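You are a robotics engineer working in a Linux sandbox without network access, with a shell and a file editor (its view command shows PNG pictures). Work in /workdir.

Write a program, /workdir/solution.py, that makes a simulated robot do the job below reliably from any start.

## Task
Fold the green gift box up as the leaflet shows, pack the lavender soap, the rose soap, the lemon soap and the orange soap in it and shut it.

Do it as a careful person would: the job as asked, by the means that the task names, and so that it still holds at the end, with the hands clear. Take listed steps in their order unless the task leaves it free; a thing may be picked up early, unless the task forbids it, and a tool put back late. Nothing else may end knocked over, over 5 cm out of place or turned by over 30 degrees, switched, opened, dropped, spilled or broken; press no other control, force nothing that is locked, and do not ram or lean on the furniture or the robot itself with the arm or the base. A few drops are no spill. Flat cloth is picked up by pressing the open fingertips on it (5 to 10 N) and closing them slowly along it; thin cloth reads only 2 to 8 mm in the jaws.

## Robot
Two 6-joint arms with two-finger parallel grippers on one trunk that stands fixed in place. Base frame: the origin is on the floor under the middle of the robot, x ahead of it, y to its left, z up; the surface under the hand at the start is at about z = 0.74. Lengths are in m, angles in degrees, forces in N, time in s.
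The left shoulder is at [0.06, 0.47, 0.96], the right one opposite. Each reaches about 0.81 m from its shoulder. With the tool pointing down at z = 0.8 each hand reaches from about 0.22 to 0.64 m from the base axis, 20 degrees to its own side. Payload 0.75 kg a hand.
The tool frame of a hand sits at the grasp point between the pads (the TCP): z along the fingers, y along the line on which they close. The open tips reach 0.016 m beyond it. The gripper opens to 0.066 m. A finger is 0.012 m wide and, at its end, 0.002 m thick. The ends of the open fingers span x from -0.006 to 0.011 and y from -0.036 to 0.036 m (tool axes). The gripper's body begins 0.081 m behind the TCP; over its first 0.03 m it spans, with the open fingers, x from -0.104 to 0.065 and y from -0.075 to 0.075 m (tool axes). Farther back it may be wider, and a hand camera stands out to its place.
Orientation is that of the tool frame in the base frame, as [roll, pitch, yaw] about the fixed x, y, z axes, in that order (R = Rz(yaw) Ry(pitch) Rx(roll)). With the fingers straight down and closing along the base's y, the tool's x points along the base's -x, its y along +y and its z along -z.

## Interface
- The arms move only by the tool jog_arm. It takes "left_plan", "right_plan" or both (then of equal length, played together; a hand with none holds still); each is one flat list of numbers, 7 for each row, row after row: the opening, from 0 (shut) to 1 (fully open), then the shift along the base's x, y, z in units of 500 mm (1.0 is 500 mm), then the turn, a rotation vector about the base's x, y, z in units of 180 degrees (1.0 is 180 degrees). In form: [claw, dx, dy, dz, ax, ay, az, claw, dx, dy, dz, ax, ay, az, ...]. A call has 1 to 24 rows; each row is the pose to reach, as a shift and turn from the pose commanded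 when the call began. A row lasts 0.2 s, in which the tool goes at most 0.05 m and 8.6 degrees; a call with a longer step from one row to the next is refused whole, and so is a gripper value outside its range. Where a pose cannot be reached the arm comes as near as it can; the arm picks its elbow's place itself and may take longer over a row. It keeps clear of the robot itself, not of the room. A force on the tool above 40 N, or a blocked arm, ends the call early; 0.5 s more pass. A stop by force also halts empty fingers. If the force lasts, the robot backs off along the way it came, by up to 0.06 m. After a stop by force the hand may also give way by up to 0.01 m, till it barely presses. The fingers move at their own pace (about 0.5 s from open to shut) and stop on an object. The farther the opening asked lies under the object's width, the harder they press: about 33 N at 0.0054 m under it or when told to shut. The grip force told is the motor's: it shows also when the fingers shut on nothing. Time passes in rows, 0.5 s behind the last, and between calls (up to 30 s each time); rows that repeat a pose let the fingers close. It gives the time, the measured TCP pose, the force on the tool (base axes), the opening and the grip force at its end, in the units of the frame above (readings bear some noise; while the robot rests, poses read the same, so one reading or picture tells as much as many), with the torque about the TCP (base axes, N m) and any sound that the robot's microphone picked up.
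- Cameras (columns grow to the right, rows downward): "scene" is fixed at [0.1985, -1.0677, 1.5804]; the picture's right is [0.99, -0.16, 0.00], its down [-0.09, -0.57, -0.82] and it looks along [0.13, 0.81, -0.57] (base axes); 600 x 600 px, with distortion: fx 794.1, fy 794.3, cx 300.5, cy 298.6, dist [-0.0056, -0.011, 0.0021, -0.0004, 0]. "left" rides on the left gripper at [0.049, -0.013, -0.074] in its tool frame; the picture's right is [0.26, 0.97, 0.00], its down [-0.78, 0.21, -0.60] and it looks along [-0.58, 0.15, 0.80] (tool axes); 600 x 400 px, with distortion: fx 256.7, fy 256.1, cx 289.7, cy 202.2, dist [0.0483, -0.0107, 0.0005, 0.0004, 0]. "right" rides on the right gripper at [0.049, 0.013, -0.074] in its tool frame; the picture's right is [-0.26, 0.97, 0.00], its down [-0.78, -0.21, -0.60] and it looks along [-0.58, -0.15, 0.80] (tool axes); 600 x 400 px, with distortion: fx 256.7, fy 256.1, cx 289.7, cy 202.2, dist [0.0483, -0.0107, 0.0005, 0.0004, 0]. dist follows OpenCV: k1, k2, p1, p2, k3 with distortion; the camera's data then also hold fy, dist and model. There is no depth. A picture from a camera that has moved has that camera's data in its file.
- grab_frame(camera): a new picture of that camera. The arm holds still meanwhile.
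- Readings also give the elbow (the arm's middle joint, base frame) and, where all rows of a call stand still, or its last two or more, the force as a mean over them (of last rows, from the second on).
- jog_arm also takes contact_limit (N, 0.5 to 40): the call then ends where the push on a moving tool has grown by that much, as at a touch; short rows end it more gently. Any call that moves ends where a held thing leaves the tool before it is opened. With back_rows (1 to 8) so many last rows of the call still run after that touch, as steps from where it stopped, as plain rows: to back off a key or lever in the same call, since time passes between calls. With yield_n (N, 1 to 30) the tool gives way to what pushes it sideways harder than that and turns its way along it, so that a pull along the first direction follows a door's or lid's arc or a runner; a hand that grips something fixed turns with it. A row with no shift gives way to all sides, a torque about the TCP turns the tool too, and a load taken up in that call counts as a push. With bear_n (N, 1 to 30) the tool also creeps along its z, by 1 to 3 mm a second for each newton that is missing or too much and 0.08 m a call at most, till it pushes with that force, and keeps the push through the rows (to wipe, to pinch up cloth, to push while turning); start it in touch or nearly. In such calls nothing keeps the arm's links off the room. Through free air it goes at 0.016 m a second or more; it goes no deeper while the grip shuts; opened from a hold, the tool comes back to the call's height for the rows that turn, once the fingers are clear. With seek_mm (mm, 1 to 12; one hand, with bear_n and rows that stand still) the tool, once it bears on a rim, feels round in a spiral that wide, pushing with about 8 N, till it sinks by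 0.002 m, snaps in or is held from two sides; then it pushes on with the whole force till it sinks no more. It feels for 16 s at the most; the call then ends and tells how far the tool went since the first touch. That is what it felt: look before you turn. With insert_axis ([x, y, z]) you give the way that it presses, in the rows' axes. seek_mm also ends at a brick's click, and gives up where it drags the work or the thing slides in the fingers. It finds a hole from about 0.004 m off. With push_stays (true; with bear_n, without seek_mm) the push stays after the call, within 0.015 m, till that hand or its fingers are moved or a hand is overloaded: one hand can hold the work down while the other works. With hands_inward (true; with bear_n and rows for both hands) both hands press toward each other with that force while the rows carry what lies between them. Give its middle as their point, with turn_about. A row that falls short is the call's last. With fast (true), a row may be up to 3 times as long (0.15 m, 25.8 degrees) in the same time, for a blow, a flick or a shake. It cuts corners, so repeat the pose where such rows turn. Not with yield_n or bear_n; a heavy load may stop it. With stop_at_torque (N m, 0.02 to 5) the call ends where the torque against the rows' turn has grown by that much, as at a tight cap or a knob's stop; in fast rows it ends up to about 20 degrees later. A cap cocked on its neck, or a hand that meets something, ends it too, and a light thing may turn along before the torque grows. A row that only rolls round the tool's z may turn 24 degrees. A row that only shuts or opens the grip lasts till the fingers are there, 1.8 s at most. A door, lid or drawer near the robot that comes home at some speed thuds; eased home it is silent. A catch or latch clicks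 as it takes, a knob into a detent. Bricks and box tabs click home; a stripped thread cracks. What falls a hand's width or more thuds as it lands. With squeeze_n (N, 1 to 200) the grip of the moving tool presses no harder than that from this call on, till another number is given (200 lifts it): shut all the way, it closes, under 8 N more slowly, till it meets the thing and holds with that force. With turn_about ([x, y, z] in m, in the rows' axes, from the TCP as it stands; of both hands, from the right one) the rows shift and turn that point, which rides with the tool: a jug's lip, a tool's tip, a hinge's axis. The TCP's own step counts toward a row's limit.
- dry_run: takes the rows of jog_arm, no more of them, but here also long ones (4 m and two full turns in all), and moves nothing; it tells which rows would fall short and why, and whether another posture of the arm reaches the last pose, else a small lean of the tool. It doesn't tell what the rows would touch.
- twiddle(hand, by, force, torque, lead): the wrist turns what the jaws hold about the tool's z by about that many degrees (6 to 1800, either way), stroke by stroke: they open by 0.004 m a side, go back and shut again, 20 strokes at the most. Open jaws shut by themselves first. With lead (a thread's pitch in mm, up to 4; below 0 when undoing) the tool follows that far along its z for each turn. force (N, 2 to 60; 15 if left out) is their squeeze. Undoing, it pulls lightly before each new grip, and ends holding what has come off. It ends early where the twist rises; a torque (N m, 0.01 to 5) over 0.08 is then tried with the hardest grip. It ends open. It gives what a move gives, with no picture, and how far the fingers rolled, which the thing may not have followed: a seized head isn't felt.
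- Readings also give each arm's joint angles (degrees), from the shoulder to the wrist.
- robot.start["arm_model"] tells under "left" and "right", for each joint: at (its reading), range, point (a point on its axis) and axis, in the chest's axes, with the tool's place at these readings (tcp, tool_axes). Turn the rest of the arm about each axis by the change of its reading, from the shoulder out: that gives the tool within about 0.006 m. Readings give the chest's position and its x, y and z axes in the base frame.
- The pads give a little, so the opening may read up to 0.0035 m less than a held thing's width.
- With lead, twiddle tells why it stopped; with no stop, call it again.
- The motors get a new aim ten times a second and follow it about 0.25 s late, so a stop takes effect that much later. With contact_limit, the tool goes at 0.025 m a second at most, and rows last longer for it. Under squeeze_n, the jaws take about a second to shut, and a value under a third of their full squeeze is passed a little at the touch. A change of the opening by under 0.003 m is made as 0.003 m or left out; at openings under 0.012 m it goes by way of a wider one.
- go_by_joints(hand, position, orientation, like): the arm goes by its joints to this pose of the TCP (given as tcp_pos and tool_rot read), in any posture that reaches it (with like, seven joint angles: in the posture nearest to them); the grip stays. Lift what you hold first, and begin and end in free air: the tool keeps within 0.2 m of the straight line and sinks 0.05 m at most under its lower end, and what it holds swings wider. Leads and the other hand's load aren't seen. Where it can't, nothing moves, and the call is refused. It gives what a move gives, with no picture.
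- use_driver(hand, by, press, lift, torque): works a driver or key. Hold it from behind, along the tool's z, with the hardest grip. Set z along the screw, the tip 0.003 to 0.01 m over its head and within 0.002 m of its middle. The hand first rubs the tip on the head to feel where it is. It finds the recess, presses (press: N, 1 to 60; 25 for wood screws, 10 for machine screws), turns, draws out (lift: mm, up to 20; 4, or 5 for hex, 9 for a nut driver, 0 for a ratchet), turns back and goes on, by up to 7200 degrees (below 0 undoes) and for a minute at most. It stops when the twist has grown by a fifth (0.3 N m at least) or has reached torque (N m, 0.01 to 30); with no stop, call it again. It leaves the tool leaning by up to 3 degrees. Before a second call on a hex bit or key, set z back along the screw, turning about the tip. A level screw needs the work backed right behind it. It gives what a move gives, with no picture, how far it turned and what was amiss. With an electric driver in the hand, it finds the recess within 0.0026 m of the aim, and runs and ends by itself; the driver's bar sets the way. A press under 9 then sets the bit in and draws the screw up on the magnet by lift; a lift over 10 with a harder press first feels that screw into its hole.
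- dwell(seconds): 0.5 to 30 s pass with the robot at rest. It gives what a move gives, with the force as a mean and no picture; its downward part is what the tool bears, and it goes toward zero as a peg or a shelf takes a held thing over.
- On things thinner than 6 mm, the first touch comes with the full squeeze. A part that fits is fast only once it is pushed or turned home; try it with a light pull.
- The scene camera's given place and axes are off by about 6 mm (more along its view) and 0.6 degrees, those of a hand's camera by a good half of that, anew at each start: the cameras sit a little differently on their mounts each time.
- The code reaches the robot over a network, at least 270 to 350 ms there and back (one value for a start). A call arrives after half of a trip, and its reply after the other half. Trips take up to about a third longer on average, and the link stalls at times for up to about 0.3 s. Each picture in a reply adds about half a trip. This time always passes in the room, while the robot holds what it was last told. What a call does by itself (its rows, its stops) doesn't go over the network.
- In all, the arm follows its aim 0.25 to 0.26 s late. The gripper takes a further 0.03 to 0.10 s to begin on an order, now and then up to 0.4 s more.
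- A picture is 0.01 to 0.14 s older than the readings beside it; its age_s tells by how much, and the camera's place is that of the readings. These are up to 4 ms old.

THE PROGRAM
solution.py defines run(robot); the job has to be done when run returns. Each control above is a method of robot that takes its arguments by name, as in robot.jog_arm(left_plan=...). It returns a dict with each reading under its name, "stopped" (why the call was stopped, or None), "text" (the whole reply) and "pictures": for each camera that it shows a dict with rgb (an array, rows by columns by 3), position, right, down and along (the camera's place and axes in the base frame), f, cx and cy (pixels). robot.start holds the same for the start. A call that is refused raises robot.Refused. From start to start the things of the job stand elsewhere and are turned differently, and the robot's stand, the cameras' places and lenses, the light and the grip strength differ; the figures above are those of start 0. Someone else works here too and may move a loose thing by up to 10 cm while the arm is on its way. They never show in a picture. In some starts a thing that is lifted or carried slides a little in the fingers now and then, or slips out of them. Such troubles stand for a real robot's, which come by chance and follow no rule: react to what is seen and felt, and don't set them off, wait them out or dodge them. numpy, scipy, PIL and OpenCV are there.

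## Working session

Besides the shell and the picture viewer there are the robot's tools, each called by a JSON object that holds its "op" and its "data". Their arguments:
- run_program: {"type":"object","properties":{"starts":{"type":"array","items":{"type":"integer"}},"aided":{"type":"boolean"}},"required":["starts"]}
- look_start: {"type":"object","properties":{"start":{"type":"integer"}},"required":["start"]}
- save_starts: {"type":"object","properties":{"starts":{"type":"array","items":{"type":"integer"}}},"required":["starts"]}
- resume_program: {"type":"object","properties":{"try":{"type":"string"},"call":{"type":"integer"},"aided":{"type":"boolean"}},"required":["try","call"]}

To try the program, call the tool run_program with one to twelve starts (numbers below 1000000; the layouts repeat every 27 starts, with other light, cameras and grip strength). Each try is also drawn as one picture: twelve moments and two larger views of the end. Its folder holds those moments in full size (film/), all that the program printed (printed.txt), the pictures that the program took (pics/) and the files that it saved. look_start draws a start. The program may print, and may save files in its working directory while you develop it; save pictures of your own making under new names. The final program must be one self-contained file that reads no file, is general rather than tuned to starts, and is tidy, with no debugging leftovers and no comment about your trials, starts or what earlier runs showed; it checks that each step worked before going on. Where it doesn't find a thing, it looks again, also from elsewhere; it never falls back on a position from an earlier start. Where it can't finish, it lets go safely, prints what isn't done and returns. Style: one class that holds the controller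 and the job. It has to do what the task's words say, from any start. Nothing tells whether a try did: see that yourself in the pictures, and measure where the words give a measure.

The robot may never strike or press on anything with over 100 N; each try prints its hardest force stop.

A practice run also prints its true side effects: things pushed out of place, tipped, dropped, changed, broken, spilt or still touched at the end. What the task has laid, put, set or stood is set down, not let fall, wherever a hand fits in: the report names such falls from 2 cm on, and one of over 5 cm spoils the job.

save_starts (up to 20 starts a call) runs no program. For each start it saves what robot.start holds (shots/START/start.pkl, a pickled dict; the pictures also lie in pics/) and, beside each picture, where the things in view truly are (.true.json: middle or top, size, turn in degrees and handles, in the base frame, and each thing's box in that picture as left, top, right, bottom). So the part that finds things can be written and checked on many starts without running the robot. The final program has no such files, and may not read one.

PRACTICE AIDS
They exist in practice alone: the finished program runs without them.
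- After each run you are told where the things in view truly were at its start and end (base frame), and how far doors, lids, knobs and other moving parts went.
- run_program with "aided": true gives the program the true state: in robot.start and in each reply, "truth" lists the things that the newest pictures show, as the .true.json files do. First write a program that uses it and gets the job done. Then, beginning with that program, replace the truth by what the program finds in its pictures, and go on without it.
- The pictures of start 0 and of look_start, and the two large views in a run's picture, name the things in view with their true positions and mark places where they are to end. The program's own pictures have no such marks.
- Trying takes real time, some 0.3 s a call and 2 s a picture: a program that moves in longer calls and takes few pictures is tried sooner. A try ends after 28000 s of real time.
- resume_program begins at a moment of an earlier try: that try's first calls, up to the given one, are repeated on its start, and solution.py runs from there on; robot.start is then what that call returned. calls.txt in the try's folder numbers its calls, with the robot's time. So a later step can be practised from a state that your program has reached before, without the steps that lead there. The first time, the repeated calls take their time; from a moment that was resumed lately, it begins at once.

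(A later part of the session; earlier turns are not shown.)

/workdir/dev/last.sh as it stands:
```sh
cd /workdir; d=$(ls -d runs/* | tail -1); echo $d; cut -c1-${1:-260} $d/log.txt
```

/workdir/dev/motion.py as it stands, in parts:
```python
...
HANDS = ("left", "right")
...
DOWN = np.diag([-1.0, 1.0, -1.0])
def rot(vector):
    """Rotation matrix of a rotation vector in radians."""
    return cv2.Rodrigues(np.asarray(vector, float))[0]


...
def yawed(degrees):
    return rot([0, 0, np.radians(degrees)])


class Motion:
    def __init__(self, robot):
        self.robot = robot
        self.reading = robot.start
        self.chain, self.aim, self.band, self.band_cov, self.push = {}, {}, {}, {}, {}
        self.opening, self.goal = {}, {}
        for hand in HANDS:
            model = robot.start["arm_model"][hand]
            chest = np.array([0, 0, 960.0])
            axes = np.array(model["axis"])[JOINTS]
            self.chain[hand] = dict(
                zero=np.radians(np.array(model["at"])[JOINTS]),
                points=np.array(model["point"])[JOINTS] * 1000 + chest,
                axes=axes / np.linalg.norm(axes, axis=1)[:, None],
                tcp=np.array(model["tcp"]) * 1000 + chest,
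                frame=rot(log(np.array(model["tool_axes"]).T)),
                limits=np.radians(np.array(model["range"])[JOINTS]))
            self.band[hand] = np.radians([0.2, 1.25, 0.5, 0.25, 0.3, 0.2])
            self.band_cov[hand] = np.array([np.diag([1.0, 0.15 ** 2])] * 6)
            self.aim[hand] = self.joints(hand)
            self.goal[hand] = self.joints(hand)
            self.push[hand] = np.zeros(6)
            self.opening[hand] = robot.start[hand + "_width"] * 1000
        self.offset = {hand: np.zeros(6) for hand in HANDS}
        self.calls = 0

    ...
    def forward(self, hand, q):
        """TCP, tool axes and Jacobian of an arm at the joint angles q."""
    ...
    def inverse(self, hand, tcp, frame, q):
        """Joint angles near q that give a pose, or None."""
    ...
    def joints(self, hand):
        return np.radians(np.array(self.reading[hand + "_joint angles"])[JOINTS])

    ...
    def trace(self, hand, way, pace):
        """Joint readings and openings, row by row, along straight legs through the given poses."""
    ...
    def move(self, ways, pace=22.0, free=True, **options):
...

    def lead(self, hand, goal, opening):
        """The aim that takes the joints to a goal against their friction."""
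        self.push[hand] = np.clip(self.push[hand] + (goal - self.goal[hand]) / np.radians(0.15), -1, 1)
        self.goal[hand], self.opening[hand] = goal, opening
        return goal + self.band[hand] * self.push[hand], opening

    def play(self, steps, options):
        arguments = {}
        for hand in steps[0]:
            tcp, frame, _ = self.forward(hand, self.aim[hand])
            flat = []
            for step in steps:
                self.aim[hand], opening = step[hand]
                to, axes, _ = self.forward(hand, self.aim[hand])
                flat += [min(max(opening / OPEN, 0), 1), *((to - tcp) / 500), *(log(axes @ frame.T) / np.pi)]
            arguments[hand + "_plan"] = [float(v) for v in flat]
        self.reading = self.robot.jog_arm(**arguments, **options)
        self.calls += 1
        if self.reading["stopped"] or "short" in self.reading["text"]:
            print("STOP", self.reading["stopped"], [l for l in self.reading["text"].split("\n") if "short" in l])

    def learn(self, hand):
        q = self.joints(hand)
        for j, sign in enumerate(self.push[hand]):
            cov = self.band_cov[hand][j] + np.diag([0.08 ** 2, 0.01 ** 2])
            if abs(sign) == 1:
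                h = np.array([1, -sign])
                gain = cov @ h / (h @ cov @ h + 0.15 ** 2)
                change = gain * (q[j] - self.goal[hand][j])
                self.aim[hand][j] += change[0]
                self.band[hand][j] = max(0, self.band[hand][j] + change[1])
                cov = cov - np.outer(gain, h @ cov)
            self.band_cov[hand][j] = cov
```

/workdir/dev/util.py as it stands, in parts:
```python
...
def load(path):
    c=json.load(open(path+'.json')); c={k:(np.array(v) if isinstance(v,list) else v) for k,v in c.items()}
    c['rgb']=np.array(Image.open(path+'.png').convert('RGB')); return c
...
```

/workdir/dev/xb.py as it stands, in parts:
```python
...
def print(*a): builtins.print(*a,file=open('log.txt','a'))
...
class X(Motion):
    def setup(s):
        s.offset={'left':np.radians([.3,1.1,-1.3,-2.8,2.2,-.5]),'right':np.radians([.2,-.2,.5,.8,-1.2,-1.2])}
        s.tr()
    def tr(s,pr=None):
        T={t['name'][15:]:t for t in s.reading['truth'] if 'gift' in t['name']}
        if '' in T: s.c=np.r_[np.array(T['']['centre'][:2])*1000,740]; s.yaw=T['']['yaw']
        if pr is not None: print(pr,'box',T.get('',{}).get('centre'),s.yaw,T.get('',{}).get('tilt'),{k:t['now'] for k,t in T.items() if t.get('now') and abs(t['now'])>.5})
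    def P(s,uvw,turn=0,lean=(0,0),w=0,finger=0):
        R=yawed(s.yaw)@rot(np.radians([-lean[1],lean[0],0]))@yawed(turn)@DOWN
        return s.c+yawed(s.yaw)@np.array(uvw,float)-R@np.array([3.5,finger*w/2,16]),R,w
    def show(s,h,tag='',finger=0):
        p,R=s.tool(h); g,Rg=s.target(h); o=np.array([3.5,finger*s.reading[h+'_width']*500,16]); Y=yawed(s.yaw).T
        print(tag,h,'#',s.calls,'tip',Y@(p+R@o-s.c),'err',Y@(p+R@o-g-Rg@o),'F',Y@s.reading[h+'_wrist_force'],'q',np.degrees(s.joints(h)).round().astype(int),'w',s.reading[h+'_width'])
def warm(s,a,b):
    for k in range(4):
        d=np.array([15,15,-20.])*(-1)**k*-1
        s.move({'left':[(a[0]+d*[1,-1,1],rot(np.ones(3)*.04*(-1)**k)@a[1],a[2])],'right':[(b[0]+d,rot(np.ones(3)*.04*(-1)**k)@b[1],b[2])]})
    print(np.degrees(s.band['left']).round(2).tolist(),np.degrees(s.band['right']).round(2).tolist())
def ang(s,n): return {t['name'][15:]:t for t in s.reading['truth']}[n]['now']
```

```bash
cd /workdir; dev/last.sh 400 | sed 's/np.float64//g; s/ q .*//; s/[()]//g'
```

```text
runs/021_start7
left [0.12, 2.7, -0.19, -0.04, -0.02, 0.07]  [-1.0, -0.4, -1.6]
right_ft_torque: [0.07, -0.2, 0.0]
right_width: 0.066
right_gripper_force: 0.1
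right_joint angles: [6.9, -9.1, 0.0, 99.4, -0.1, 90.3, 6.8]
right_elbow: [0.072, -0.4691, 1.2661]
chest position: [-0.0002, 0.0002, 0.96]
chest axes: [[1.0, 0.0, 0.0], [0.0, 1.0, 0.0], [0.0, 0.0, 1.0]]
right [0.07, 0.36, 0.95, -0.1, -0.56, 0.01] 4.3, -0.4, -4.4]
right_ft_torque: [0.04, -0.18, -0.02]
right_width: 0.066
right_gripper_force: 0.1
right_joint angles: [6.9, -9.0, 0.0, 96.8, -0.1, 93.0, 6.8]
right_elbow: [0.072, -0.4691, 1.2661]
chest position: [-0.0002, 0.0002, 0.96]
chest axes: [[1.0, 0.0, 0.0], [0.0, 1.0, 0.0], [0.0, 0.0, 1.0]]
[0.13, 1.07, 0.3, 0.12, 0.27, 0.27] [0.13, 1.49, 1.1, 0.12, 0.71, 0.19]
aim corrections [[-0.09, 0.89, 0.35, 0.06, -0.07, -0.11], [0.1, 1.57, 0.56, -0.1, -0.06, -0.02]]
 box [0.328, 0.01, 0.741] -23.0 0 {}
STOP stopped in row 2 right hand: the force on the tool passed its limit at 40 N the readings are from after the stop; the commanded pose is now the measured one []
[ 0.   1.8 -5.1] -0.11 [0.14]
[45.2, 0, 0.0, 0, 45.2, 0, 0.0, 3, 45.2, 0, 0.0, 6, 45.2, 0, 0.0, 9, 45.2, 0, 0.0]
 box [0.328, 0.01, 0.741] -23.0 0 {}
[-1.4  1.8  0.1] -0.42 [-0.33, -0.07, 0.01, -0.09, -0.02, -0.03, -0.1, 0.0, -0.07, -0.07, 0.03, 0.01, -0.08, 0.01]
[62.0, 0, 0.0, 59.0, 0, 0.0, 56.0, 0, 0.0, 53.0, 0, 0.0, 0, 53.0, 0, 0.0, 3, 49.8, 0, 0.0, 6, 49.8, 0, 0.0, 9, 50.0, 0, 0.0]
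 box [0.327, 0.011, 0.742] -24.0 0 {}
[-0.8 -0.3 -2.7] -0.57 [-0.34, -0.15, 0.04, -0.1, -0.09, -0.09, 0.23]
[46.8, 0, 0.8, 0, 43.8, 0, 0.1, 3, 43.8, 0, 0.1, 6, 43.8, 0, 0.1, 9, 43.8, 0, 0.1]
 box [0.315, 0.018, 0.742] -25.0 0 {}
[ 1.3 -0.4 -2.7] -0.6 [-0.36, -0.3, -0.18, 0.09, 0.07, 0.05, 0.22]
[62.0, 0, 0.1, 58.8, 0, 0.1, 56.2, 1, 0.2, 53.2, 0, 0.0, 0, 53.2, 0, 0.2, 3, 49.8, 0, 0.2, 6, 49.8, 0, 0.2, 9, 49.8, 0, 0.2]
 box [0.309, 0.022, 0.742] -26.0 0 {}
[ 0.2 -1.9 -2.3] -0.74 [-0.62, -0.44, 0.01, -0.25, -0.08, -0.15, -0.08, 0.23]
[46.4, 1, 0.6, 0, 45.8, 2, 0.7, 3, 45.2, 0, 0.6, 6, 45.0, 0, 0.6, 9, 45.0, 0, 0.6]
 box [0.297, 0.028, 0.742] -28.0 0 {}
[1.  0.2 0.1] -0.7 [-0.04, 0.03, 0.02, -0.0, -0.02, 0.05, 0.06, 0.02, 0.04, 0.06, 0.05, 0.02, 0.05, 0.04]
[62.0, 0, 0.0, 58.8, 0, 0.0, 56.0, 0, 0.0, 52.8, 0, 0.0, 0, 52.8, 0, 0.0, 3, 49.8, 0, 0.0, 6, 49.8, 0, 0.0, 9, 49.8, 0, 0.0]
 box [0.297, 0.028, 0.742] -28.0 0 {}
[-0.7  1.2 -0.3] -0.26 [0.04, -0.09, -0.03, 0.1, -0.02, 0.09, 0.08, 0.09, 0.1, 0.09, 0.07, 0.08, 0.16]
[45.2, 0, -0.0, 0, 45.2, 0, -0.0, 3, 45.2, 0, 0.0, 6, 45.2, 0, 0.0, 9, 45.2, 0, 0.0]
 box [0.293, 0.031, 0.741] -29.0 0 {}
[-0.8 -0.2 -1.9] -0.54 [-0.5, -0.42, 0.02, 0.04, 0.07, 0.1, 0.08, 0.07, 0.15]
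[61.6, 0, 0.0, 59.6, 3, 0.4, 55.6, 0, 0.6, 52.8, 0, 0.5, 0, 52.8, 0, 0.5, 3, 49.6, 0, 0.4, 6, 49.6, 0, 0.4, 9, 49.4, 0, 0.4]
```

```bash
cd /workdir; cat > dev/x.py <<'EOF'
def run(robot):
    s=X(robot); rng=np.random.default_rng(2); out=[]
    for h in HANDS:
        p=np.array([350,200 if h=='left' else -200,1000.])
        s.reading=robot.go_by_joints(hand=h,position=(p/1000).tolist(),orientation=[180,0,180])
        s.aim[h]=s.inverse(h,p,DOWN,s.joints(h)); s.goal[h]=s.aim[h].copy(); s.band[h]*=0
    def rec(prev):
        for h in HANDS: out.append(dict(h=h,aim=s.aim[h].tolist(),prev=prev[h].tolist(),q=s.joints(h).tolist(),F=list(s.reading[h+'_wrist_force']),T=list(s.reading[h+'_ft_torque']),st=s.reading['stopped']))
    for k in range(22):
        w={}
        for h,sg in (('left',1),('right',-1)):
            while True:
                p=np.array([rng.uniform(280,470),sg*rng.uniform(110,330),rng.uniform(850,930)]); A=rot(np.r_[-sg*rng.uniform(-.1,.5),rng.uniform(-.5,.3),0])@yawed(rng.uniform(-90,90))@DOWN
                try: q=s.trace(h,[(p,A,66)],22)[-1][0]
                except RuntimeError: continue
                if q[4]>.3 and q[2]>.5: break
            w[h]=[(p,A,66)]
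        s.move(w,free=False,pace=35)
        q0={h:s.aim[h].copy() for h in HANDS}; d={h:np.radians([1.5,4,3,2,2,2])*rng.choice([-1,1],6) for h in HANDS}
        for sg in (1,0,-1,0):
            prev={h:s.aim[h].copy() for h in HANDS}
            steps=[{h:(prev[h]+f*(q0[h]+sg*d[h]-prev[h]),66) for h in HANDS} for f in (.25,.5,.75,1)]
            s.play(steps,{}); 
            if sg==0: rec(prev)
        for h in HANDS: s.goal[h]=s.aim[h].copy()
    json.dump(dict(out=out,model=robot.start['arm_model']),open('id.json','w'))
EOF
cat dev/motion.py dev/xb.py dev/x.py > solution.py
```

```text
(no output)
```

{"op": "run_program", "data": {"starts": [7,22]}}

```text
start 7: the program ran to its end; ended at 232 s after 112 calls; force stops 0; side effects: none; picture: runs/022_start7/film.png
truly, at the start (base frame, m): green gift box middle [0.328, 0.01, 0.741], turned -23.0 degrees; lavender soap middle [0.302, -0.336, 0.749], turned -40.0 degrees; green gift box inside top [0.329, 0.012, 0.743], turned -23.0 degrees; rose soap middle [0.541, -0.19, 0.749], turned -144.0 degrees; lemon soap middle [0.372, -0.245, 0.749], turned -47.0 degrees; orange soap middle [0.435, -0.343, 0.749], turned -50.0 degrees; green gift box left side middle [0.227, 0.054, 0.741], turned to 0.0 degrees (shut 90.0, open 0.0); green gift box front wall middle [0.288, -0.082, 0.741], turned to -0.0 degrees (shut 90.0, open 0.0); green gift box wall top middle [0.278, -0.108, 0.741], turned to -0.0 degrees (shut 90.0, open 0.0); green gift box back wall middle [0.368, 0.103, 0.741], turned to -0.0 degrees (shut 90.0, open 0.0); green gift box inner wall middle [0.267, -0.132, 0.741], turned to 0.0 degrees (shut 90.0, open 0.0); green gift box right side middle [0.43, -0.034,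 0.741], turned to 0.0 degrees (shut 90.0, open 0.0); green gift box left back ear middle [0.267, 0.146, 0.741], turned to 0.0 degrees (shut 90.0, open 0.0); green gift box right front ear middle [0.389, -0.128, 0.741], turned to -0.0 degrees (shut 90.0, open 0.0); green gift box right back ear middle [0.47, 0.058, 0.741], turned to 0.0 degrees (shut 90.0, open 0.0); green gift box lid middle [0.406, 0.19, 0.741], turned to 0.0 degrees (shut 90.0, open 0.0)
truly, at the end (base frame, m): green gift box middle [0.328, 0.01, 0.741], turned -23.0 degrees; lavender soap middle [0.302, -0.336, 0.749], turned -40.0 degrees; green gift box inside top [0.329, 0.012, 0.743], turned -23.0 degrees; rose soap middle [0.541, -0.19, 0.749], turned -144.0 degrees; lemon soap middle [0.372, -0.245, 0.749], turned -47.0 degrees; orange soap middle [0.435, -0.343, 0.749], turned -50.0 degrees; green gift box lid flap middle [0.442, 0.274, 0.741], turned to 0.0 degrees (shut 90.0, open 0.0); green gift box right front ear middle [0.389, -0.128, 0.741], turned to -0.0 degrees (shut 90.0, open 0.0); green gift box left lid wing middle [0.315, 0.233, 0.741], turned to 0.0 degrees (shut 90.0, open 0.0); green gift box inner wall middle [0.267, -0.132, 0.741], turned to 0.0 degrees (shut 90.0, open 0.0); green gift box wall top middle [0.278, -0.108, 0.741], turned to -0.0 degrees (shut 90.0, open 0.0); green gift box lid middle [0.406, 0.19, 0.741], turned to 0.0 degrees (shut 90.0, open 0.0); green gift box front wall middle [0.288, -0.082, 0.741], turned to -0.0 degrees (shut 90.0, open 0.0); green gift box right side middle [0.43, -0.034, 0.741], turned to 0.0 degrees (shut 90.0, open 0.0); green gift box right lid wing middle [0.499, 0.153, 0.741], turned to 0.0 degrees (shut 90.0, open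 0.0); green gift box left back ear middle [0.267, 0.146, 0.741], turned to 0.0 degrees (shut 90.0, open 0.0)
truly, parts that move: green gift box left side turns from 90 (shut) to 0 (open) degrees: 0 at the start, 0 to 0 on the way, 0 at the end; green gift box front wall turns from 90 (shut) to 0 (open) degrees: -0 at the start, -0 to -0 on the way, -0 at the end; green gift box wall top turns from 90 (shut) to 0 (open) degrees: -0 at the start, -0 to -0 on the way, -0 at the end; green gift box back wall turns from 90 (shut) to 0 (open) degrees: -0 at the start, -0 to -0 on the way, -0 at the end; green gift box inner wall turns from 90 (shut) to 0 (open) degrees: 0 at the start, 0 to 0 on the way, 0 at the end; green gift box right side turns from 90 (shut) to 0 (open) degrees: 0 at the start, 0 to 0 on the way, 0 at the end; green gift box left back ear turns from 90 (shut) to 0 (open) degrees: 0 at the start, 0 to 0 on the way, 0 at the end; green gift box right front ear turns from 90 (shut) to 0 (open) degrees: -0 at the start, -0 to -0 on the way, -0 at the end

start 22: the program ran to its end; ended at 228 s after 112 calls; force stops 0; side effects: none; picture: runs/022_start22/film.png
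truly, at the start (base frame, m): green gift box middle [0.514, 0.227, 0.741], turned -3.0 degrees; lavender soap middle [0.501, -0.188, 0.749], turned -61.0 degrees; green gift box inside top [0.514, 0.229, 0.743], turned -3.0 degrees; rose soap middle [0.345, 0.029, 0.749], turned -26.0 degrees; lemon soap middle [0.39, -0.074, 0.749], turned -83.0 degrees; orange soap middle [0.488, -0.074, 0.749], turned 6.0 degrees; green gift box left side middle [0.403, 0.234, 0.741], turned to 0.0 degrees (shut 90.0, open 0.0); green gift box left back ear middle [0.41, 0.334, 0.741], turned to 0.0 degrees (shut 90.0, open 0.0); green gift box left front ear middle [0.397, 0.131, 0.741], turned to -0.0 degrees (shut 90.0, open 0.0); green gift box back wall middle [0.52, 0.328, 0.741], turned to -0.0 degrees (shut 90.0, open 0.0); green gift box front wall middle [0.508, 0.126, 0.741], turned to -0.0 degrees (shut 90.0, open 0.0); green gift box wall top middle [0.506, 0.099, 0.741], turned to -0.0 degrees (shut 90.0, open 0.0); green gift box inner wall middle [0.504, 0.072, 0.741], turned to 0.0 degrees (shut 90.0, open 0.0); green gift box left lid wing middle [0.426, 0.432, 0.741], turned to 0.0 degrees (shut 90.0, open 0.0); green gift box right side middle [0.624, 0.22, 0.741], turned to 0.0 degrees (shut 90.0, open 0.0); green gift box lid middle [0.526, 0.423, 0.741], turned to 0.0 degrees (shut 90.0, open 0.0)
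truly, at the end (base frame, m): green gift box middle [0.514, 0.227, 0.741], turned -3.0 degrees; lavender soap middle [0.501, -0.188, 0.749], turned -61.0 degrees; green gift box inside top [0.514, 0.229, 0.743], turned -3.0 degrees; rose soap middle [0.345, 0.029, 0.749], turned -26.0 degrees; lemon soap middle [0.39, -0.074, 0.749], turned -83.0 degrees; orange soap middle [0.488, -0.074, 0.749], turned 6.0 degrees; green gift box left back ear middle [0.41, 0.334, 0.741], turned to 0.0 degrees (shut 90.0, open 0.0); green gift box left side middle [0.403, 0.234, 0.741], turned to 0.0 degrees (shut 90.0, open 0.0); green gift box left lid wing middle [0.426, 0.432, 0.741], turned to 0.0 degrees (shut 90.0, open 0.0); green gift box back wall middle [0.52, 0.328, 0.741], turned to -0.0 degrees (shut 90.0, open 0.0); green gift box lid middle [0.526, 0.423, 0.741], turned to 0.0 degrees (shut 90.0, open 0.0); green gift box left front ear middle [0.397, 0.131, 0.741], turned to -0.0 degrees (shut 90.0, open 0.0); green gift box front wall middle [0.508, 0.126, 0.741], turned to -0.0 degrees (shut 90.0, open 0.0); green gift box lid flap middle [0.531, 0.514, 0.741], turned to 0.0 degrees (shut 90.0, open 0.0); green gift box right back ear middle [0.63, 0.32, 0.741], turned to 0.0 degrees (shut 90.0, open 0.0); green gift box wall top middle [0.506, 0.099, 0.741], turned to -0.0 degrees (shut 90.0, open 0.0)
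truly, parts that move: green gift box left side turns from 90 (shut) to 0 (open) degrees: 0 at the start, 0 to 0 on the way, 0 at the end; green gift box left back ear turns from 90 (shut) to 0 (open) degrees: 0 at the start, 0 to 0 on the way, 0 at the end; green gift box left front ear turns from 90 (shut) to 0 (open) degrees: -0 at the start, -0 to -0 on the way, -0 at the end; green gift box back wall turns from 90 (shut) to 0 (open) degrees: -0 at the start, -0 to -0 on the way, -0 at the end; green gift box front wall turns from 90 (shut) to 0 (open) degrees: -0 at the start, -0 to -0 on the way, -0 at the end; green gift box wall top turns from 90 (shut) to 0 (open) degrees: -0 at the start, -0 to -0 on the way, -0 at the end; green gift box inner wall turns from 90 (shut) to 0 (open) degrees: 0 at the start, 0 to 0 on the way, 0 at the end; green gift box left lid wing turns from 90 (shut) to 0 (open) degrees: 0 at the start, 0 to 0 on the way, 0 at the end
```

```bash
cd /workdir; cat runs/022*/log.txt | head -5; cat > dev/id.py <<'EOF'
import json,glob,numpy as np
np.set_printoptions(precision=2,suppress=True,linewidth=200)
exec(open('dev/motion.py').read())
import pickle
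class Rb: pass
for f in sorted(glob.glob('runs/022*/id.json')):
    D=json.load(open(f)); r=Rb(); r.start=pickle.load(open('shots/7/start.pkl','rb')); r.start['arm_model']=D['model']; s=Motion(r)
    for h in HANDS:
        d=[x for x in D['out'] if x['h']==h]; aim=np.array([x['aim'] for x in d]); e=np.degrees(np.array([x['q'] for x in d])-aim); sg=np.sign(aim-np.array([x['prev'] for x in d]))
        mid=(e[::2]+e[1::2])/2; band=-(e[::2]*sg[::2]+e[1::2]*sg[1::2])/2
        G=[]
        for q in aim[::2]:
            p,A,J=s.forward(h,q); G.append(-(J[2]+np.cross(J[3:].T,-130*A[:,2])[:,2])/1000)
        G=np.array(G); print(f,h)
        for j in range(6):
            X=np.c_[np.ones(len(G)),G[:,j]]; c=np.linalg.lstsq(X,mid[:,j],rcond=None)[0]; X2=np.c_[np.ones(len(G)),abs(G[:,j])]; b=np.linalg.lstsq(X2,band[:,j],rcond=None)[0]
            print(j,'mid %.2f sd %.2f'%(mid[:,j].mean(),mid[:,j].std()),c,'res %.2f'%np.std(mid[:,j]-X@c),'| band %.2f sd %.2f'%(band[:,j].mean(),band[:,j].std()),b,'res %.2f'%np.std(band[:,j]-X2@b),'G',G[:,j].min().round(2),G[:,j].max().round(2))
EOF
python3 dev/id.py
```

```text
runs/022_start22/id.json left
0 mid 0.01 sd 0.05 [0.01 0.  ] res 0.05 | band 0.18 sd 0.06 [0.18 0.  ] res 0.06 G -0.0 -0.0
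1 mid 1.18 sd 0.24 [-0.25  3.5 ] res 0.06 | band 1.17 sd 0.14 [0.43 1.82] res 0.07 G 0.26 0.53
2 mid 0.35 sd 0.09 [ 0.36 -0.04] res 0.09 | band 0.47 sd 0.11 [ 0.72 -0.92] res 0.11 G 0.22 0.29
3 mid -0.10 sd 0.13 [-0.05  6.66] res 0.10 | band 0.12 sd 0.14 [0.09 2.  ] res 0.14 G -0.03 0.02
4 mid -0.01 sd 0.13 [-0.02  3.79] res 0.12 | band 0.28 sd 0.10 [ 0.28 -0.22] res 0.10 G -0.01 0.03
5 mid 0.04 sd 0.12 [   0.03 4191.39] res 0.12 | band 0.16 sd 0.15 [    0.21 -7439.04] res 0.15 G -0.0 0.0
runs/022_start22/id.json right
0 mid 0.01 sd 0.07 [0.01 0.  ] res 0.07 | band 0.18 sd 0.07 [0.18 0.  ] res 0.07 G -0.0 -0.0
1 mid 1.10 sd 0.23 [-0.08  3.03] res 0.06 | band 1.08 sd 0.14 [0.37 1.82] res 0.06 G 0.25 0.52
2 mid 0.38 sd 0.10 [-0.53  3.39] res 0.08 | band 0.46 sd 0.08 [ 0.73 -1.  ] res 0.08 G 0.24 0.3
3 mid -0.05 sd 0.19 [-0.03  6.01] res 0.18 | band 0.17 sd 0.19 [0.12 6.27] res 0.18 G -0.02 0.02
4 mid 0.00 sd 0.16 [-0.07  8.55] res 0.11 | band 0.23 sd 0.12 [0.22 0.59] res 0.12 G -0.02 0.04
5 mid 0.01 sd 0.21 [   0.04 8221.84] res 0.18 | band 0.15 sd 0.21 [     0.28 -14577.47] res 0.18 G -0.0 0.0
runs/022_start7/id.json left
0 mid -0.02 sd 0.05 [-0.02  0.  ] res 0.05 | band 0.16 sd 0.08 [0.16 0.  ] res 0.08 G -0.0 -0.0
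1 mid 1.23 sd 0.28 [-0.34  3.86] res 0.11 | band 1.10 sd 0.16 [0.22 2.16] res 0.08 G 0.26 0.53
2 mid 0.32 sd 0.14 [-0.13  1.71] res 0.14 | band 0.47 sd 0.12 [ 0.63 -0.6 ] res 0.12 G 0.22 0.29
3 mid -0.04 sd 0.15 [0.01 5.99] res 0.13 | band 0.19 sd 0.13 [ 0.2  -0.92] res 0.13 G -0.03 0.02
4 mid 0.03 sd 0.15 [0.02 3.92] res 0.14 | band 0.25 sd 0.10 [0.22 2.97] res 0.09 G -0.01 0.03
5 mid 0.01 sd 0.15 [    0.   -5847.35] res 0.14 | band 0.20 sd 0.16 [    0.23 -4686.43] res 0.16 G -0.0 0.0
runs/022_start7/id.json right
0 mid 0.03 sd 0.09 [0.03 0.  ] res 0.09 | band 0.20 sd 0.08 [0.2 0. ] res 0.08 G -0.0 -0.0
1 mid 1.07 sd 0.25 [-0.15  3.14] res 0.10 | band 1.06 sd 0.16 [0.33 1.87] res 0.10 G 0.25 0.52
2 mid 0.34 sd 0.10 [-0.67  3.77] res 0.08 | band 0.40 sd 0.13 [ 0.89 -1.82] res 0.12 G 0.24 0.3
3 mid -0.07 sd 0.13 [-0.04  6.62] res 0.11 | band 0.18 sd 0.22 [ 0.21 -3.26] res 0.22 G -0.02 0.02
4 mid 0.08 sd 0.12 [0.05 3.27] res 0.11 | band 0.26 sd 0.15 [ 0.26 -0.32] res 0.15 G -0.02 0.04
5 mid 0.04 sd 0.16 [     0.02 -11281.23] res 0.15 | band 0.18 sd 0.26 [    0.04 46428.69] res 0.22 G -0.0 0.0cat: 'runs/022*/log.txt': No such file or directory
```

```bash
cd /workdir
cat > dev/id2.py <<'EOF'
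import json,glob,numpy as np,pickle
np.set_printoptions(precision=2,suppress=True,linewidth=200)
exec(open('dev/motion.py').read())
class Rb: pass
for f in sorted(glob.glob('runs/022*/id.json')):
    D=json.load(open(f)); r=Rb(); r.start=pickle.load(open('shots/7/start.pkl','rb')); r.start['arm_model']=D['model']; s=Motion(r)
    for h in HANDS:
        d=[x for x in D['out'] if x['h']==h]; A=[];b=[];A2=[];b2=[]
        for x,y in zip(d[::2],d[1::2]):
            J=s.forward(h,np.array(x['aim']))[2]/np.array([1000,1000,1000,1,1,1])[:,None]; B=np.linalg.inv(J.T)
            sg=np.sign(np.array(x['aim'])-x['prev']); G=(J[2]+np.cross(J[3:].T,-.13*s.forward(h,np.array(x['aim']))[1][:,2])[:,2])*-1
            de=-2*sg*np.array([.18,.33+1.9*G[1],.45,.17,.26,.17])
            A.append(B[:3]*de); b.append(np.array(x['F'])-y['F']); A2.append(B[3:]*de); b2.append(np.array(x['T'])-y['T'])
        for A,b in ((A,b),(A2,b2)):
            A=np.vstack(A); b=np.hstack(b); k=np.linalg.lstsq(A,b,rcond=None)[0]; print(h,k,'res',np.std(b-A@k).round(2),'sd',b.std().round(2))
EOF
python3 dev/id2.py
```

```text
left [ 0.91  1.29  2.51 -0.01  0.61 -0.11] res 0.79 sd 8.1
left [ 0.01 -0.02  0.03  0.11  0.61  0.01] res 0.07 sd 0.26
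right [ 0.4   1.22  2.66  0.15  0.76 -0.02] res 0.83 sd 7.79
right [-0.09 -0.05 -0.01  0.13  0.51 -0.04] res 0.06 sd 0.23
left [ 0.69  1.26  2.28 -0.47  0.47 -0.18] res 0.83 sd 7.61
left [ 0.07 -0.    0.01  0.14  0.39  0.02] res 0.07 sd 0.18
right [ 1.11  1.24  2.23 -0.53  0.6   0.14] res 0.88 sd 7.16
right [-0.05 -0.02 -0.02  0.1   0.55 -0.03] res 0.06 sd 0.24
```

```bash
cd /workdir; python3 - <<'EOF'
s=open('dev/motion.py').read()
s=s.replace('''self.chain, self.aim, self.band, self.band_cov, self.push = {}, {}, {}, {}, {}''','''self.chain, self.aim, self.bias, self.push = {}, {}, {}, {}''')
s=s.replace('''            self.band[hand] = np.radians([0.2, 1.25, 0.5, 0.25, 0.3, 0.2])
            self.band_cov[hand] = np.array([np.diag([1.0, 0.15 ** 2])] * 6)
''','''            self.bias[hand] = np.zeros(6)
            self.load = {hand: 0.0 for hand in HANDS}
''')
i=s.index("    def lead(self"); j=s.index("    def play(self")
s=s[:i]+'''    def slack(self, hand, q):
        """How far each joint sags under the arm's weight, and how far friction lets it trail."""
        _, axes, jacobian = self.forward(hand, q)
        lever = (np.cross(jacobian[3:].T, 130 * axes[:, 2])[:, 2] - jacobian[2]) / 1000
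        sag = np.array([0, -0.2, 0.35, -0.03, 0.03, 0]) + lever * [0, 3.4, 0, 6.3, 4, 0]
        band = np.array([0.18, 0.33, 0.45, 0.17, 0.26, 0.17])
        band[1] += 1.9 * abs(lever[1] + self.load[hand] * jacobian[2, 1] / 25000)
        return np.radians(sag) + self.bias[hand], np.radians(band)

    def lead(self, hand, goal, opening):
        """The aim that takes the joints to a goal against their friction."""
        self.push[hand] = np.clip(self.push[hand] + (goal - self.goal[hand]) / np.radians(0.15), -1, 1)
        self.goal[hand], self.opening[hand] = goal, opening
        sag, band = self.slack(hand, goal)
        return goal - sag + band * self.push[hand], opening

    def anchor(self, hand, tcp, frame):
        """Goes to a pose by the joints; the commanded pose is exactly known from then on."""
        angles = Rotation.from_matrix(frame).as_euler("xyz", degrees=True)
        self.reading = self.robot.go_by_joints(hand=hand, position=(tcp / 1000).tolist(), orientation=angles.tolist())
        self.aim[hand] = self.inverse(hand, tcp, frame, self.joints(hand))
        self.goal[hand], self.push[hand] = self.joints(hand), np.zeros(6)

'''+s[j:]
i=s.index("    def learn(self")
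s=s[:i]+'''            for hand in steps[0]:
                self.aim[hand], self.goal[hand], self.push[hand] = self.joints(hand), self.joints(hand), np.zeros(6)

    def learn(self, hand):
        self.bias[hand] += 0.2 * (self.joints(hand) - self.goal[hand]) * (np.abs(self.push[hand]) == 1)
'''
open('dev/motion.py','w').write(s)
s=open('dev/xb.py').read()
i=s.index('def warm'); j=s.index('def ang')
s=s[:i]+'''def warm(s,a,b):
    for h in HANDS:
        p=s.forward(h,s.joints(h))[0]; s.anchor(h,p+[0,20*(h=='left'),20],DOWN)
    s.move({'left':[a],'right':[b]})
'''+s[j:]
open('dev/xb.py','w').write(s)
EOF
cat > dev/x.py <<'EOF'
def run(robot):
    s=X(robot); s.setup()
    h='right'
    R=lambda z,r,w,c=None:s.P((73+du,-20,z),90,(-r,dp),w,1)[:2]+(c or w,)
    du=dp=0
    warm(s,s.P((-150,150,200),0,(0,0),66),R(100,0,66))
    rng=np.random.default_rng(1)
    tq=lambda:(yawed(s.yaw).T@s.reading[h+'_ft_torque'])[1]
    g=lambda:(round(s.reading[h+'_width']*1000,1),round(s.reading[h+'_gripper_force']),ang(s,'right side'),round(tq()-t0,2))
    for k in range(6):
        s.tr(''); s.load[h]=0
        du,dp=rng.uniform(-1,1,2)*[2,2]
        r=-5.5
        for z in (25,12):
            s.move({h:[R(z,r,66)]})
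        s.show(h,'hover',1)
        t0=tq(); z=-8; o=[]; s.load[h]=14
        s.move({h:[R(z,r,66)]},free=False); o.append(g())
        s.move({h:[R(z,r,64,45)]*3},free=False,squeeze_n=7); o.append(g())
        z=-11
        s.move({h:[R(z,rr,62,45) for rr in np.arange(r,0.1,.25)]},free=False); o.append(g())
        for rr in (3,6,9):
            s.move({h:[R(z,rr,59,45)]},free=False,pace=6); o.append((rr,g()))
        print(o)
        s.move({h:[R(z,0,66)]},free=False); s.load[h]=0; s.move({h:[R(20,0,66)]},free=False)
    s.tr(); s.move({h:[R(5,3,66)]}); t0=tq()
    for k in range(2):
        s.move({h:[R(5,3,66)]*10},free=False,bear_n=12); print(g(),[l for l in s.reading['text'].split('\n') if not l.startswith(('left','right_','chest'))]); s.show(h,'',1)
    s.move({h:[R(40,3,66)]},free=False);  s.show(h,'',1)
EOF
cat dev/motion.py dev/xb.py dev/x.py > solution.py
```

```text
(no output)
```

{"op": "run_program", "data": {"starts": [7], "aided": true}}

```text
start 7: the program ran to its end; ended at 117 s after 67 calls; force stops 0; side effects: none; picture: runs/023_start7/film.png
truly, at the start (base frame, m): green gift box middle [0.328, 0.01, 0.741], turned -23.0 degrees; lavender soap middle [0.302, -0.336, 0.749], turned -40.0 degrees; green gift box inside top [0.329, 0.012, 0.743], turned -23.0 degrees; rose soap middle [0.541, -0.19, 0.749], turned -144.0 degrees; lemon soap middle [0.372, -0.245, 0.749], turned -47.0 degrees; orange soap middle [0.435, -0.343, 0.749], turned -50.0 degrees; green gift box left side middle [0.227, 0.054, 0.741], turned to 0.0 degrees (shut 90.0, open 0.0); green gift box front wall middle [0.288, -0.082, 0.741], turned to -0.0 degrees (shut 90.0, open 0.0); green gift box wall top middle [0.278, -0.108, 0.741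], turned to -0.0 degrees (shut 90.0, open 0.0); green gift box back wall middle [0.368, 0.103, 0.741], turned to -0.0 degrees (shut 90.0, open 0.0); green gift box inner wall middle [0.267, -0.132, 0.741], turned to 0.0 degrees (shut 90.0, open 0.0); green gift box right side middle [0.43, -0.034, 0.741], turned to 0.0 degrees (shut 90.0, open 0.0); green gift box left back ear middle [0.267, 0.146, 0.741], turned to 0.0 degrees (shut 90.0, open 0.0); green gift box right front ear middle [0.389, -0.128, 0.741], turned to -0.0 degrees (shut 90.0, open 0.0); green gift box right back ear middle [0.47, 0.058, 0.741], turned to 0.0 degrees (shut 90.0, open 0.0); green gift box lid middle [0.406, 0.19, 0.741], turned to 0.0 degrees (shut 90.0, open 0.0)
truly, at the end (base frame, m): green gift box middle [0.259, 0.06, 0.742], turned -28.0 degrees; lavender soap middle [0.302, -0.336, 0.749], turned -40.0 degrees; green gift box inside top [0.259, 0.061, 0.743], turned -28.0 degrees; rose soap middle [0.541, -0.19, 0.749], turned -144.0 degrees; lemon soap middle [0.372, -0.245, 0.749], turned -47.0 degrees; orange soap middle [0.435, -0.343, 0.749], turned -50.0 degrees; green gift box right side middle [0.357, 0.009, 0.742], turned to 0.0 degrees (shut 90.0, open 0.0); green gift box right front ear middle [0.309, -0.082, 0.742], turned to 0.0 degrees (shut 90.0, open 0.0); green gift box right back ear middle [0.403, 0.097, 0.742], turned to 0.1 degrees (shut 90.0, open 0.0); green gift box front wall middle [0.212, -0.029, 0.742], turned to 0.0 degrees (shut 90.0, open 0.0); green gift box wall top middle [0.199, -0.054, 0.742], turned to -0.0 degrees (shut 90.0, open 0.0); green gift box back wall middle [0.306, 0.149, 0.742], turned to -0.0 degrees (shut 90.0, open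 0.0); green gift box inner wall middle [0.187, -0.077, 0.742], turned to -0.0 degrees (shut 90.0, open 0.0); green gift box right lid wing middle [0.44, 0.19, 0.742], turned to 0.1 degrees (shut 90.0, open 0.0); green gift box left side middle [0.161, 0.111, 0.742], turned to 0.0 degrees (shut 90.0, open 0.0); green gift box left back ear middle [0.207, 0.2, 0.742], turned to 0.0 degrees (shut 90.0, open 0.0)
truly, parts that move: green gift box left side turns from 90 (shut) to 0 (open) degrees: 0 at the start, 0 to 0 on the way, 0 at the end; green gift box front wall turns from 90 (shut) to 0 (open) degrees: -0 at the start, -0 to -0 on the way, 0 at the end; green gift box wall top turns from 90 (shut) to 0 (open) degrees: -0 at the start, -0 to -0 on the way, -0 at the end; green gift box back wall turns from 90 (shut) to 0 (open) degrees: -0 at the start, -0 to -0 on the way, -0 at the end; green gift box inner wall turns from 90 (shut) to 0 (open) degrees: 0 at the start, 0 to 0 on the way, -0 at the end; green gift box right side turns from 90 (shut) to 0 (open) degrees: 0 at the start, 0 to 0.1 on the way, 0 at the end; green gift box left back ear turns from 90 (shut) to 0 (open) degrees: 0 at the start, 0 to 0 on the way, 0 at the end; green gift box right front ear turns from 90 (shut) to 0 (open) degrees: -0 at the start, -0 to -0 on the way, 0 at the end
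```

```bash
cd /workdir; dev/last.sh 500 | sed 's/np.float64//g; s/ q .*//; s/[()]//g'
```

```text
runs/023_start7
 box [0.328, 0.01, 0.741] -23.0 0 {}
hover right # 3 tip [ 73.1 -19.7  10.8] err [ 0.1  0.3 -1.2] F [-3.  -6.6  2.3]
[65.0, 0, 0.0, -0.28, 50.2, 0, 0.0, -0.2, 43.8, 0, 0.0, -0.0, 3, 43.8, 0, 0.0, 0.2, 6, 43.8, 0, 0.0, 0.18, 9, 43.6, 0, 0.0, 0.09]
 box [0.317, 0.018, 0.742] -24.0 0 {}
hover right # 13 tip [ 71.6 -21.7  11.7] err [-0.1 -1.7 -0.3] F [-3.1 -8.8  2.8]
[65.0, 0, 0.0, -0.4, 50.8, 1, 0.0, -0.15, 45.0, 0, 0.0, 0.15, 3, 44.8, 0, 0.0, 0.19, 6, 44.8, 0, 0.0, 0.24, 9, 45.2, 0, 0.0, -0.01]
 box [0.306, 0.026, 0.742] -24.0 0 {}
hover right # 23 tip [ 71.7 -21.3  11.2] err [-0.7 -1.3 -0.8] F [1.  3.1 2.4]
[64.8, 0, 0.0, -0.56, 49.2, 1, 0.0, -0.33, 46.0, 0, 0.0, 0.08, 3, 45.8, 0, 0.0, 0.16, 6, 45.8, 0, 0.0, 0.14, 9, 45.6, 0, 0.0, 0.11]
 box [0.294, 0.032, 0.742] -25.0 0 {}
hover right # 33 tip [ 75.7 -17.2  14.5] err [1.2 2.8 2.5] F [0.2 3.1 2.7]
[64.8, 0, 0.0, -0.51, 49.6, 0, 0.0, -0.33, 45.8, 0, -0.0, 0.15, 3, 45.6, 0, -0.0, 0.15, 6, 45.6, 0, -0.0, 0.15, 9, 45.4, 0, -0.0, 0.13]
 box [0.28, 0.042, 0.742] -26.0 0 {}
hover right # 43 tip [ 73.  -21.5  10.6] err [-0.2 -1.5 -1.4] F [-0.9 -3.8  2.6]
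[65.0, 0, 0.0, -0.64, 46.8, 1, 0.0, -0.51, 46.0, 0, 0.0, 0.17, 3, 45.8, 0, 0.0, 0.21, 6, 45.8, 0, 0.0, 0.18, 9, 45.6, 0, 0.0, 0.14]
 box [0.271, 0.051, 0.742] -27.0 0 {}
hover right # 53 tip [ 73.4 -21.8   9.6] err [-0.6 -1.8 -2.4] F [ -1.6 -11.7   2.2]
[65.2, 0, 0.1, -0.59, 50.4, 1, 0.1, -0.25, 44.6, 0, -0.0, 0.22, 3, 44.4, 0, 0.0, 0.17, 6, 44.4, 0, 0.0, 0.16, 9, 44.4, 0, 0.0, 0.19]
65.6, 0, 0.0, 0.4 ['time_s: 112.6', "right joints allow a turn about the tool's z of: [170.0, -170.0]"]
 right # 63 tip [ 73.8 -18.    3.8] err [-0.4  2.  -1.3] F [-0.  -0.6 13.2]
65.6, 0, 0.0, 0.47 ['time_s: 115.5', "right joints allow a turn about the tool's z of: [170.0, -170.0]"]
 right # 64 tip [ 73.8 -17.6   3.8] err [-0.4  2.4 -1.3] F [ 0.6 -2.8 15.3]
 right # 65 tip [ 73.8 -18.1  33.4] err [-0.4  1.9 -6.6] F [-0.7 -1.  -3.9]
```

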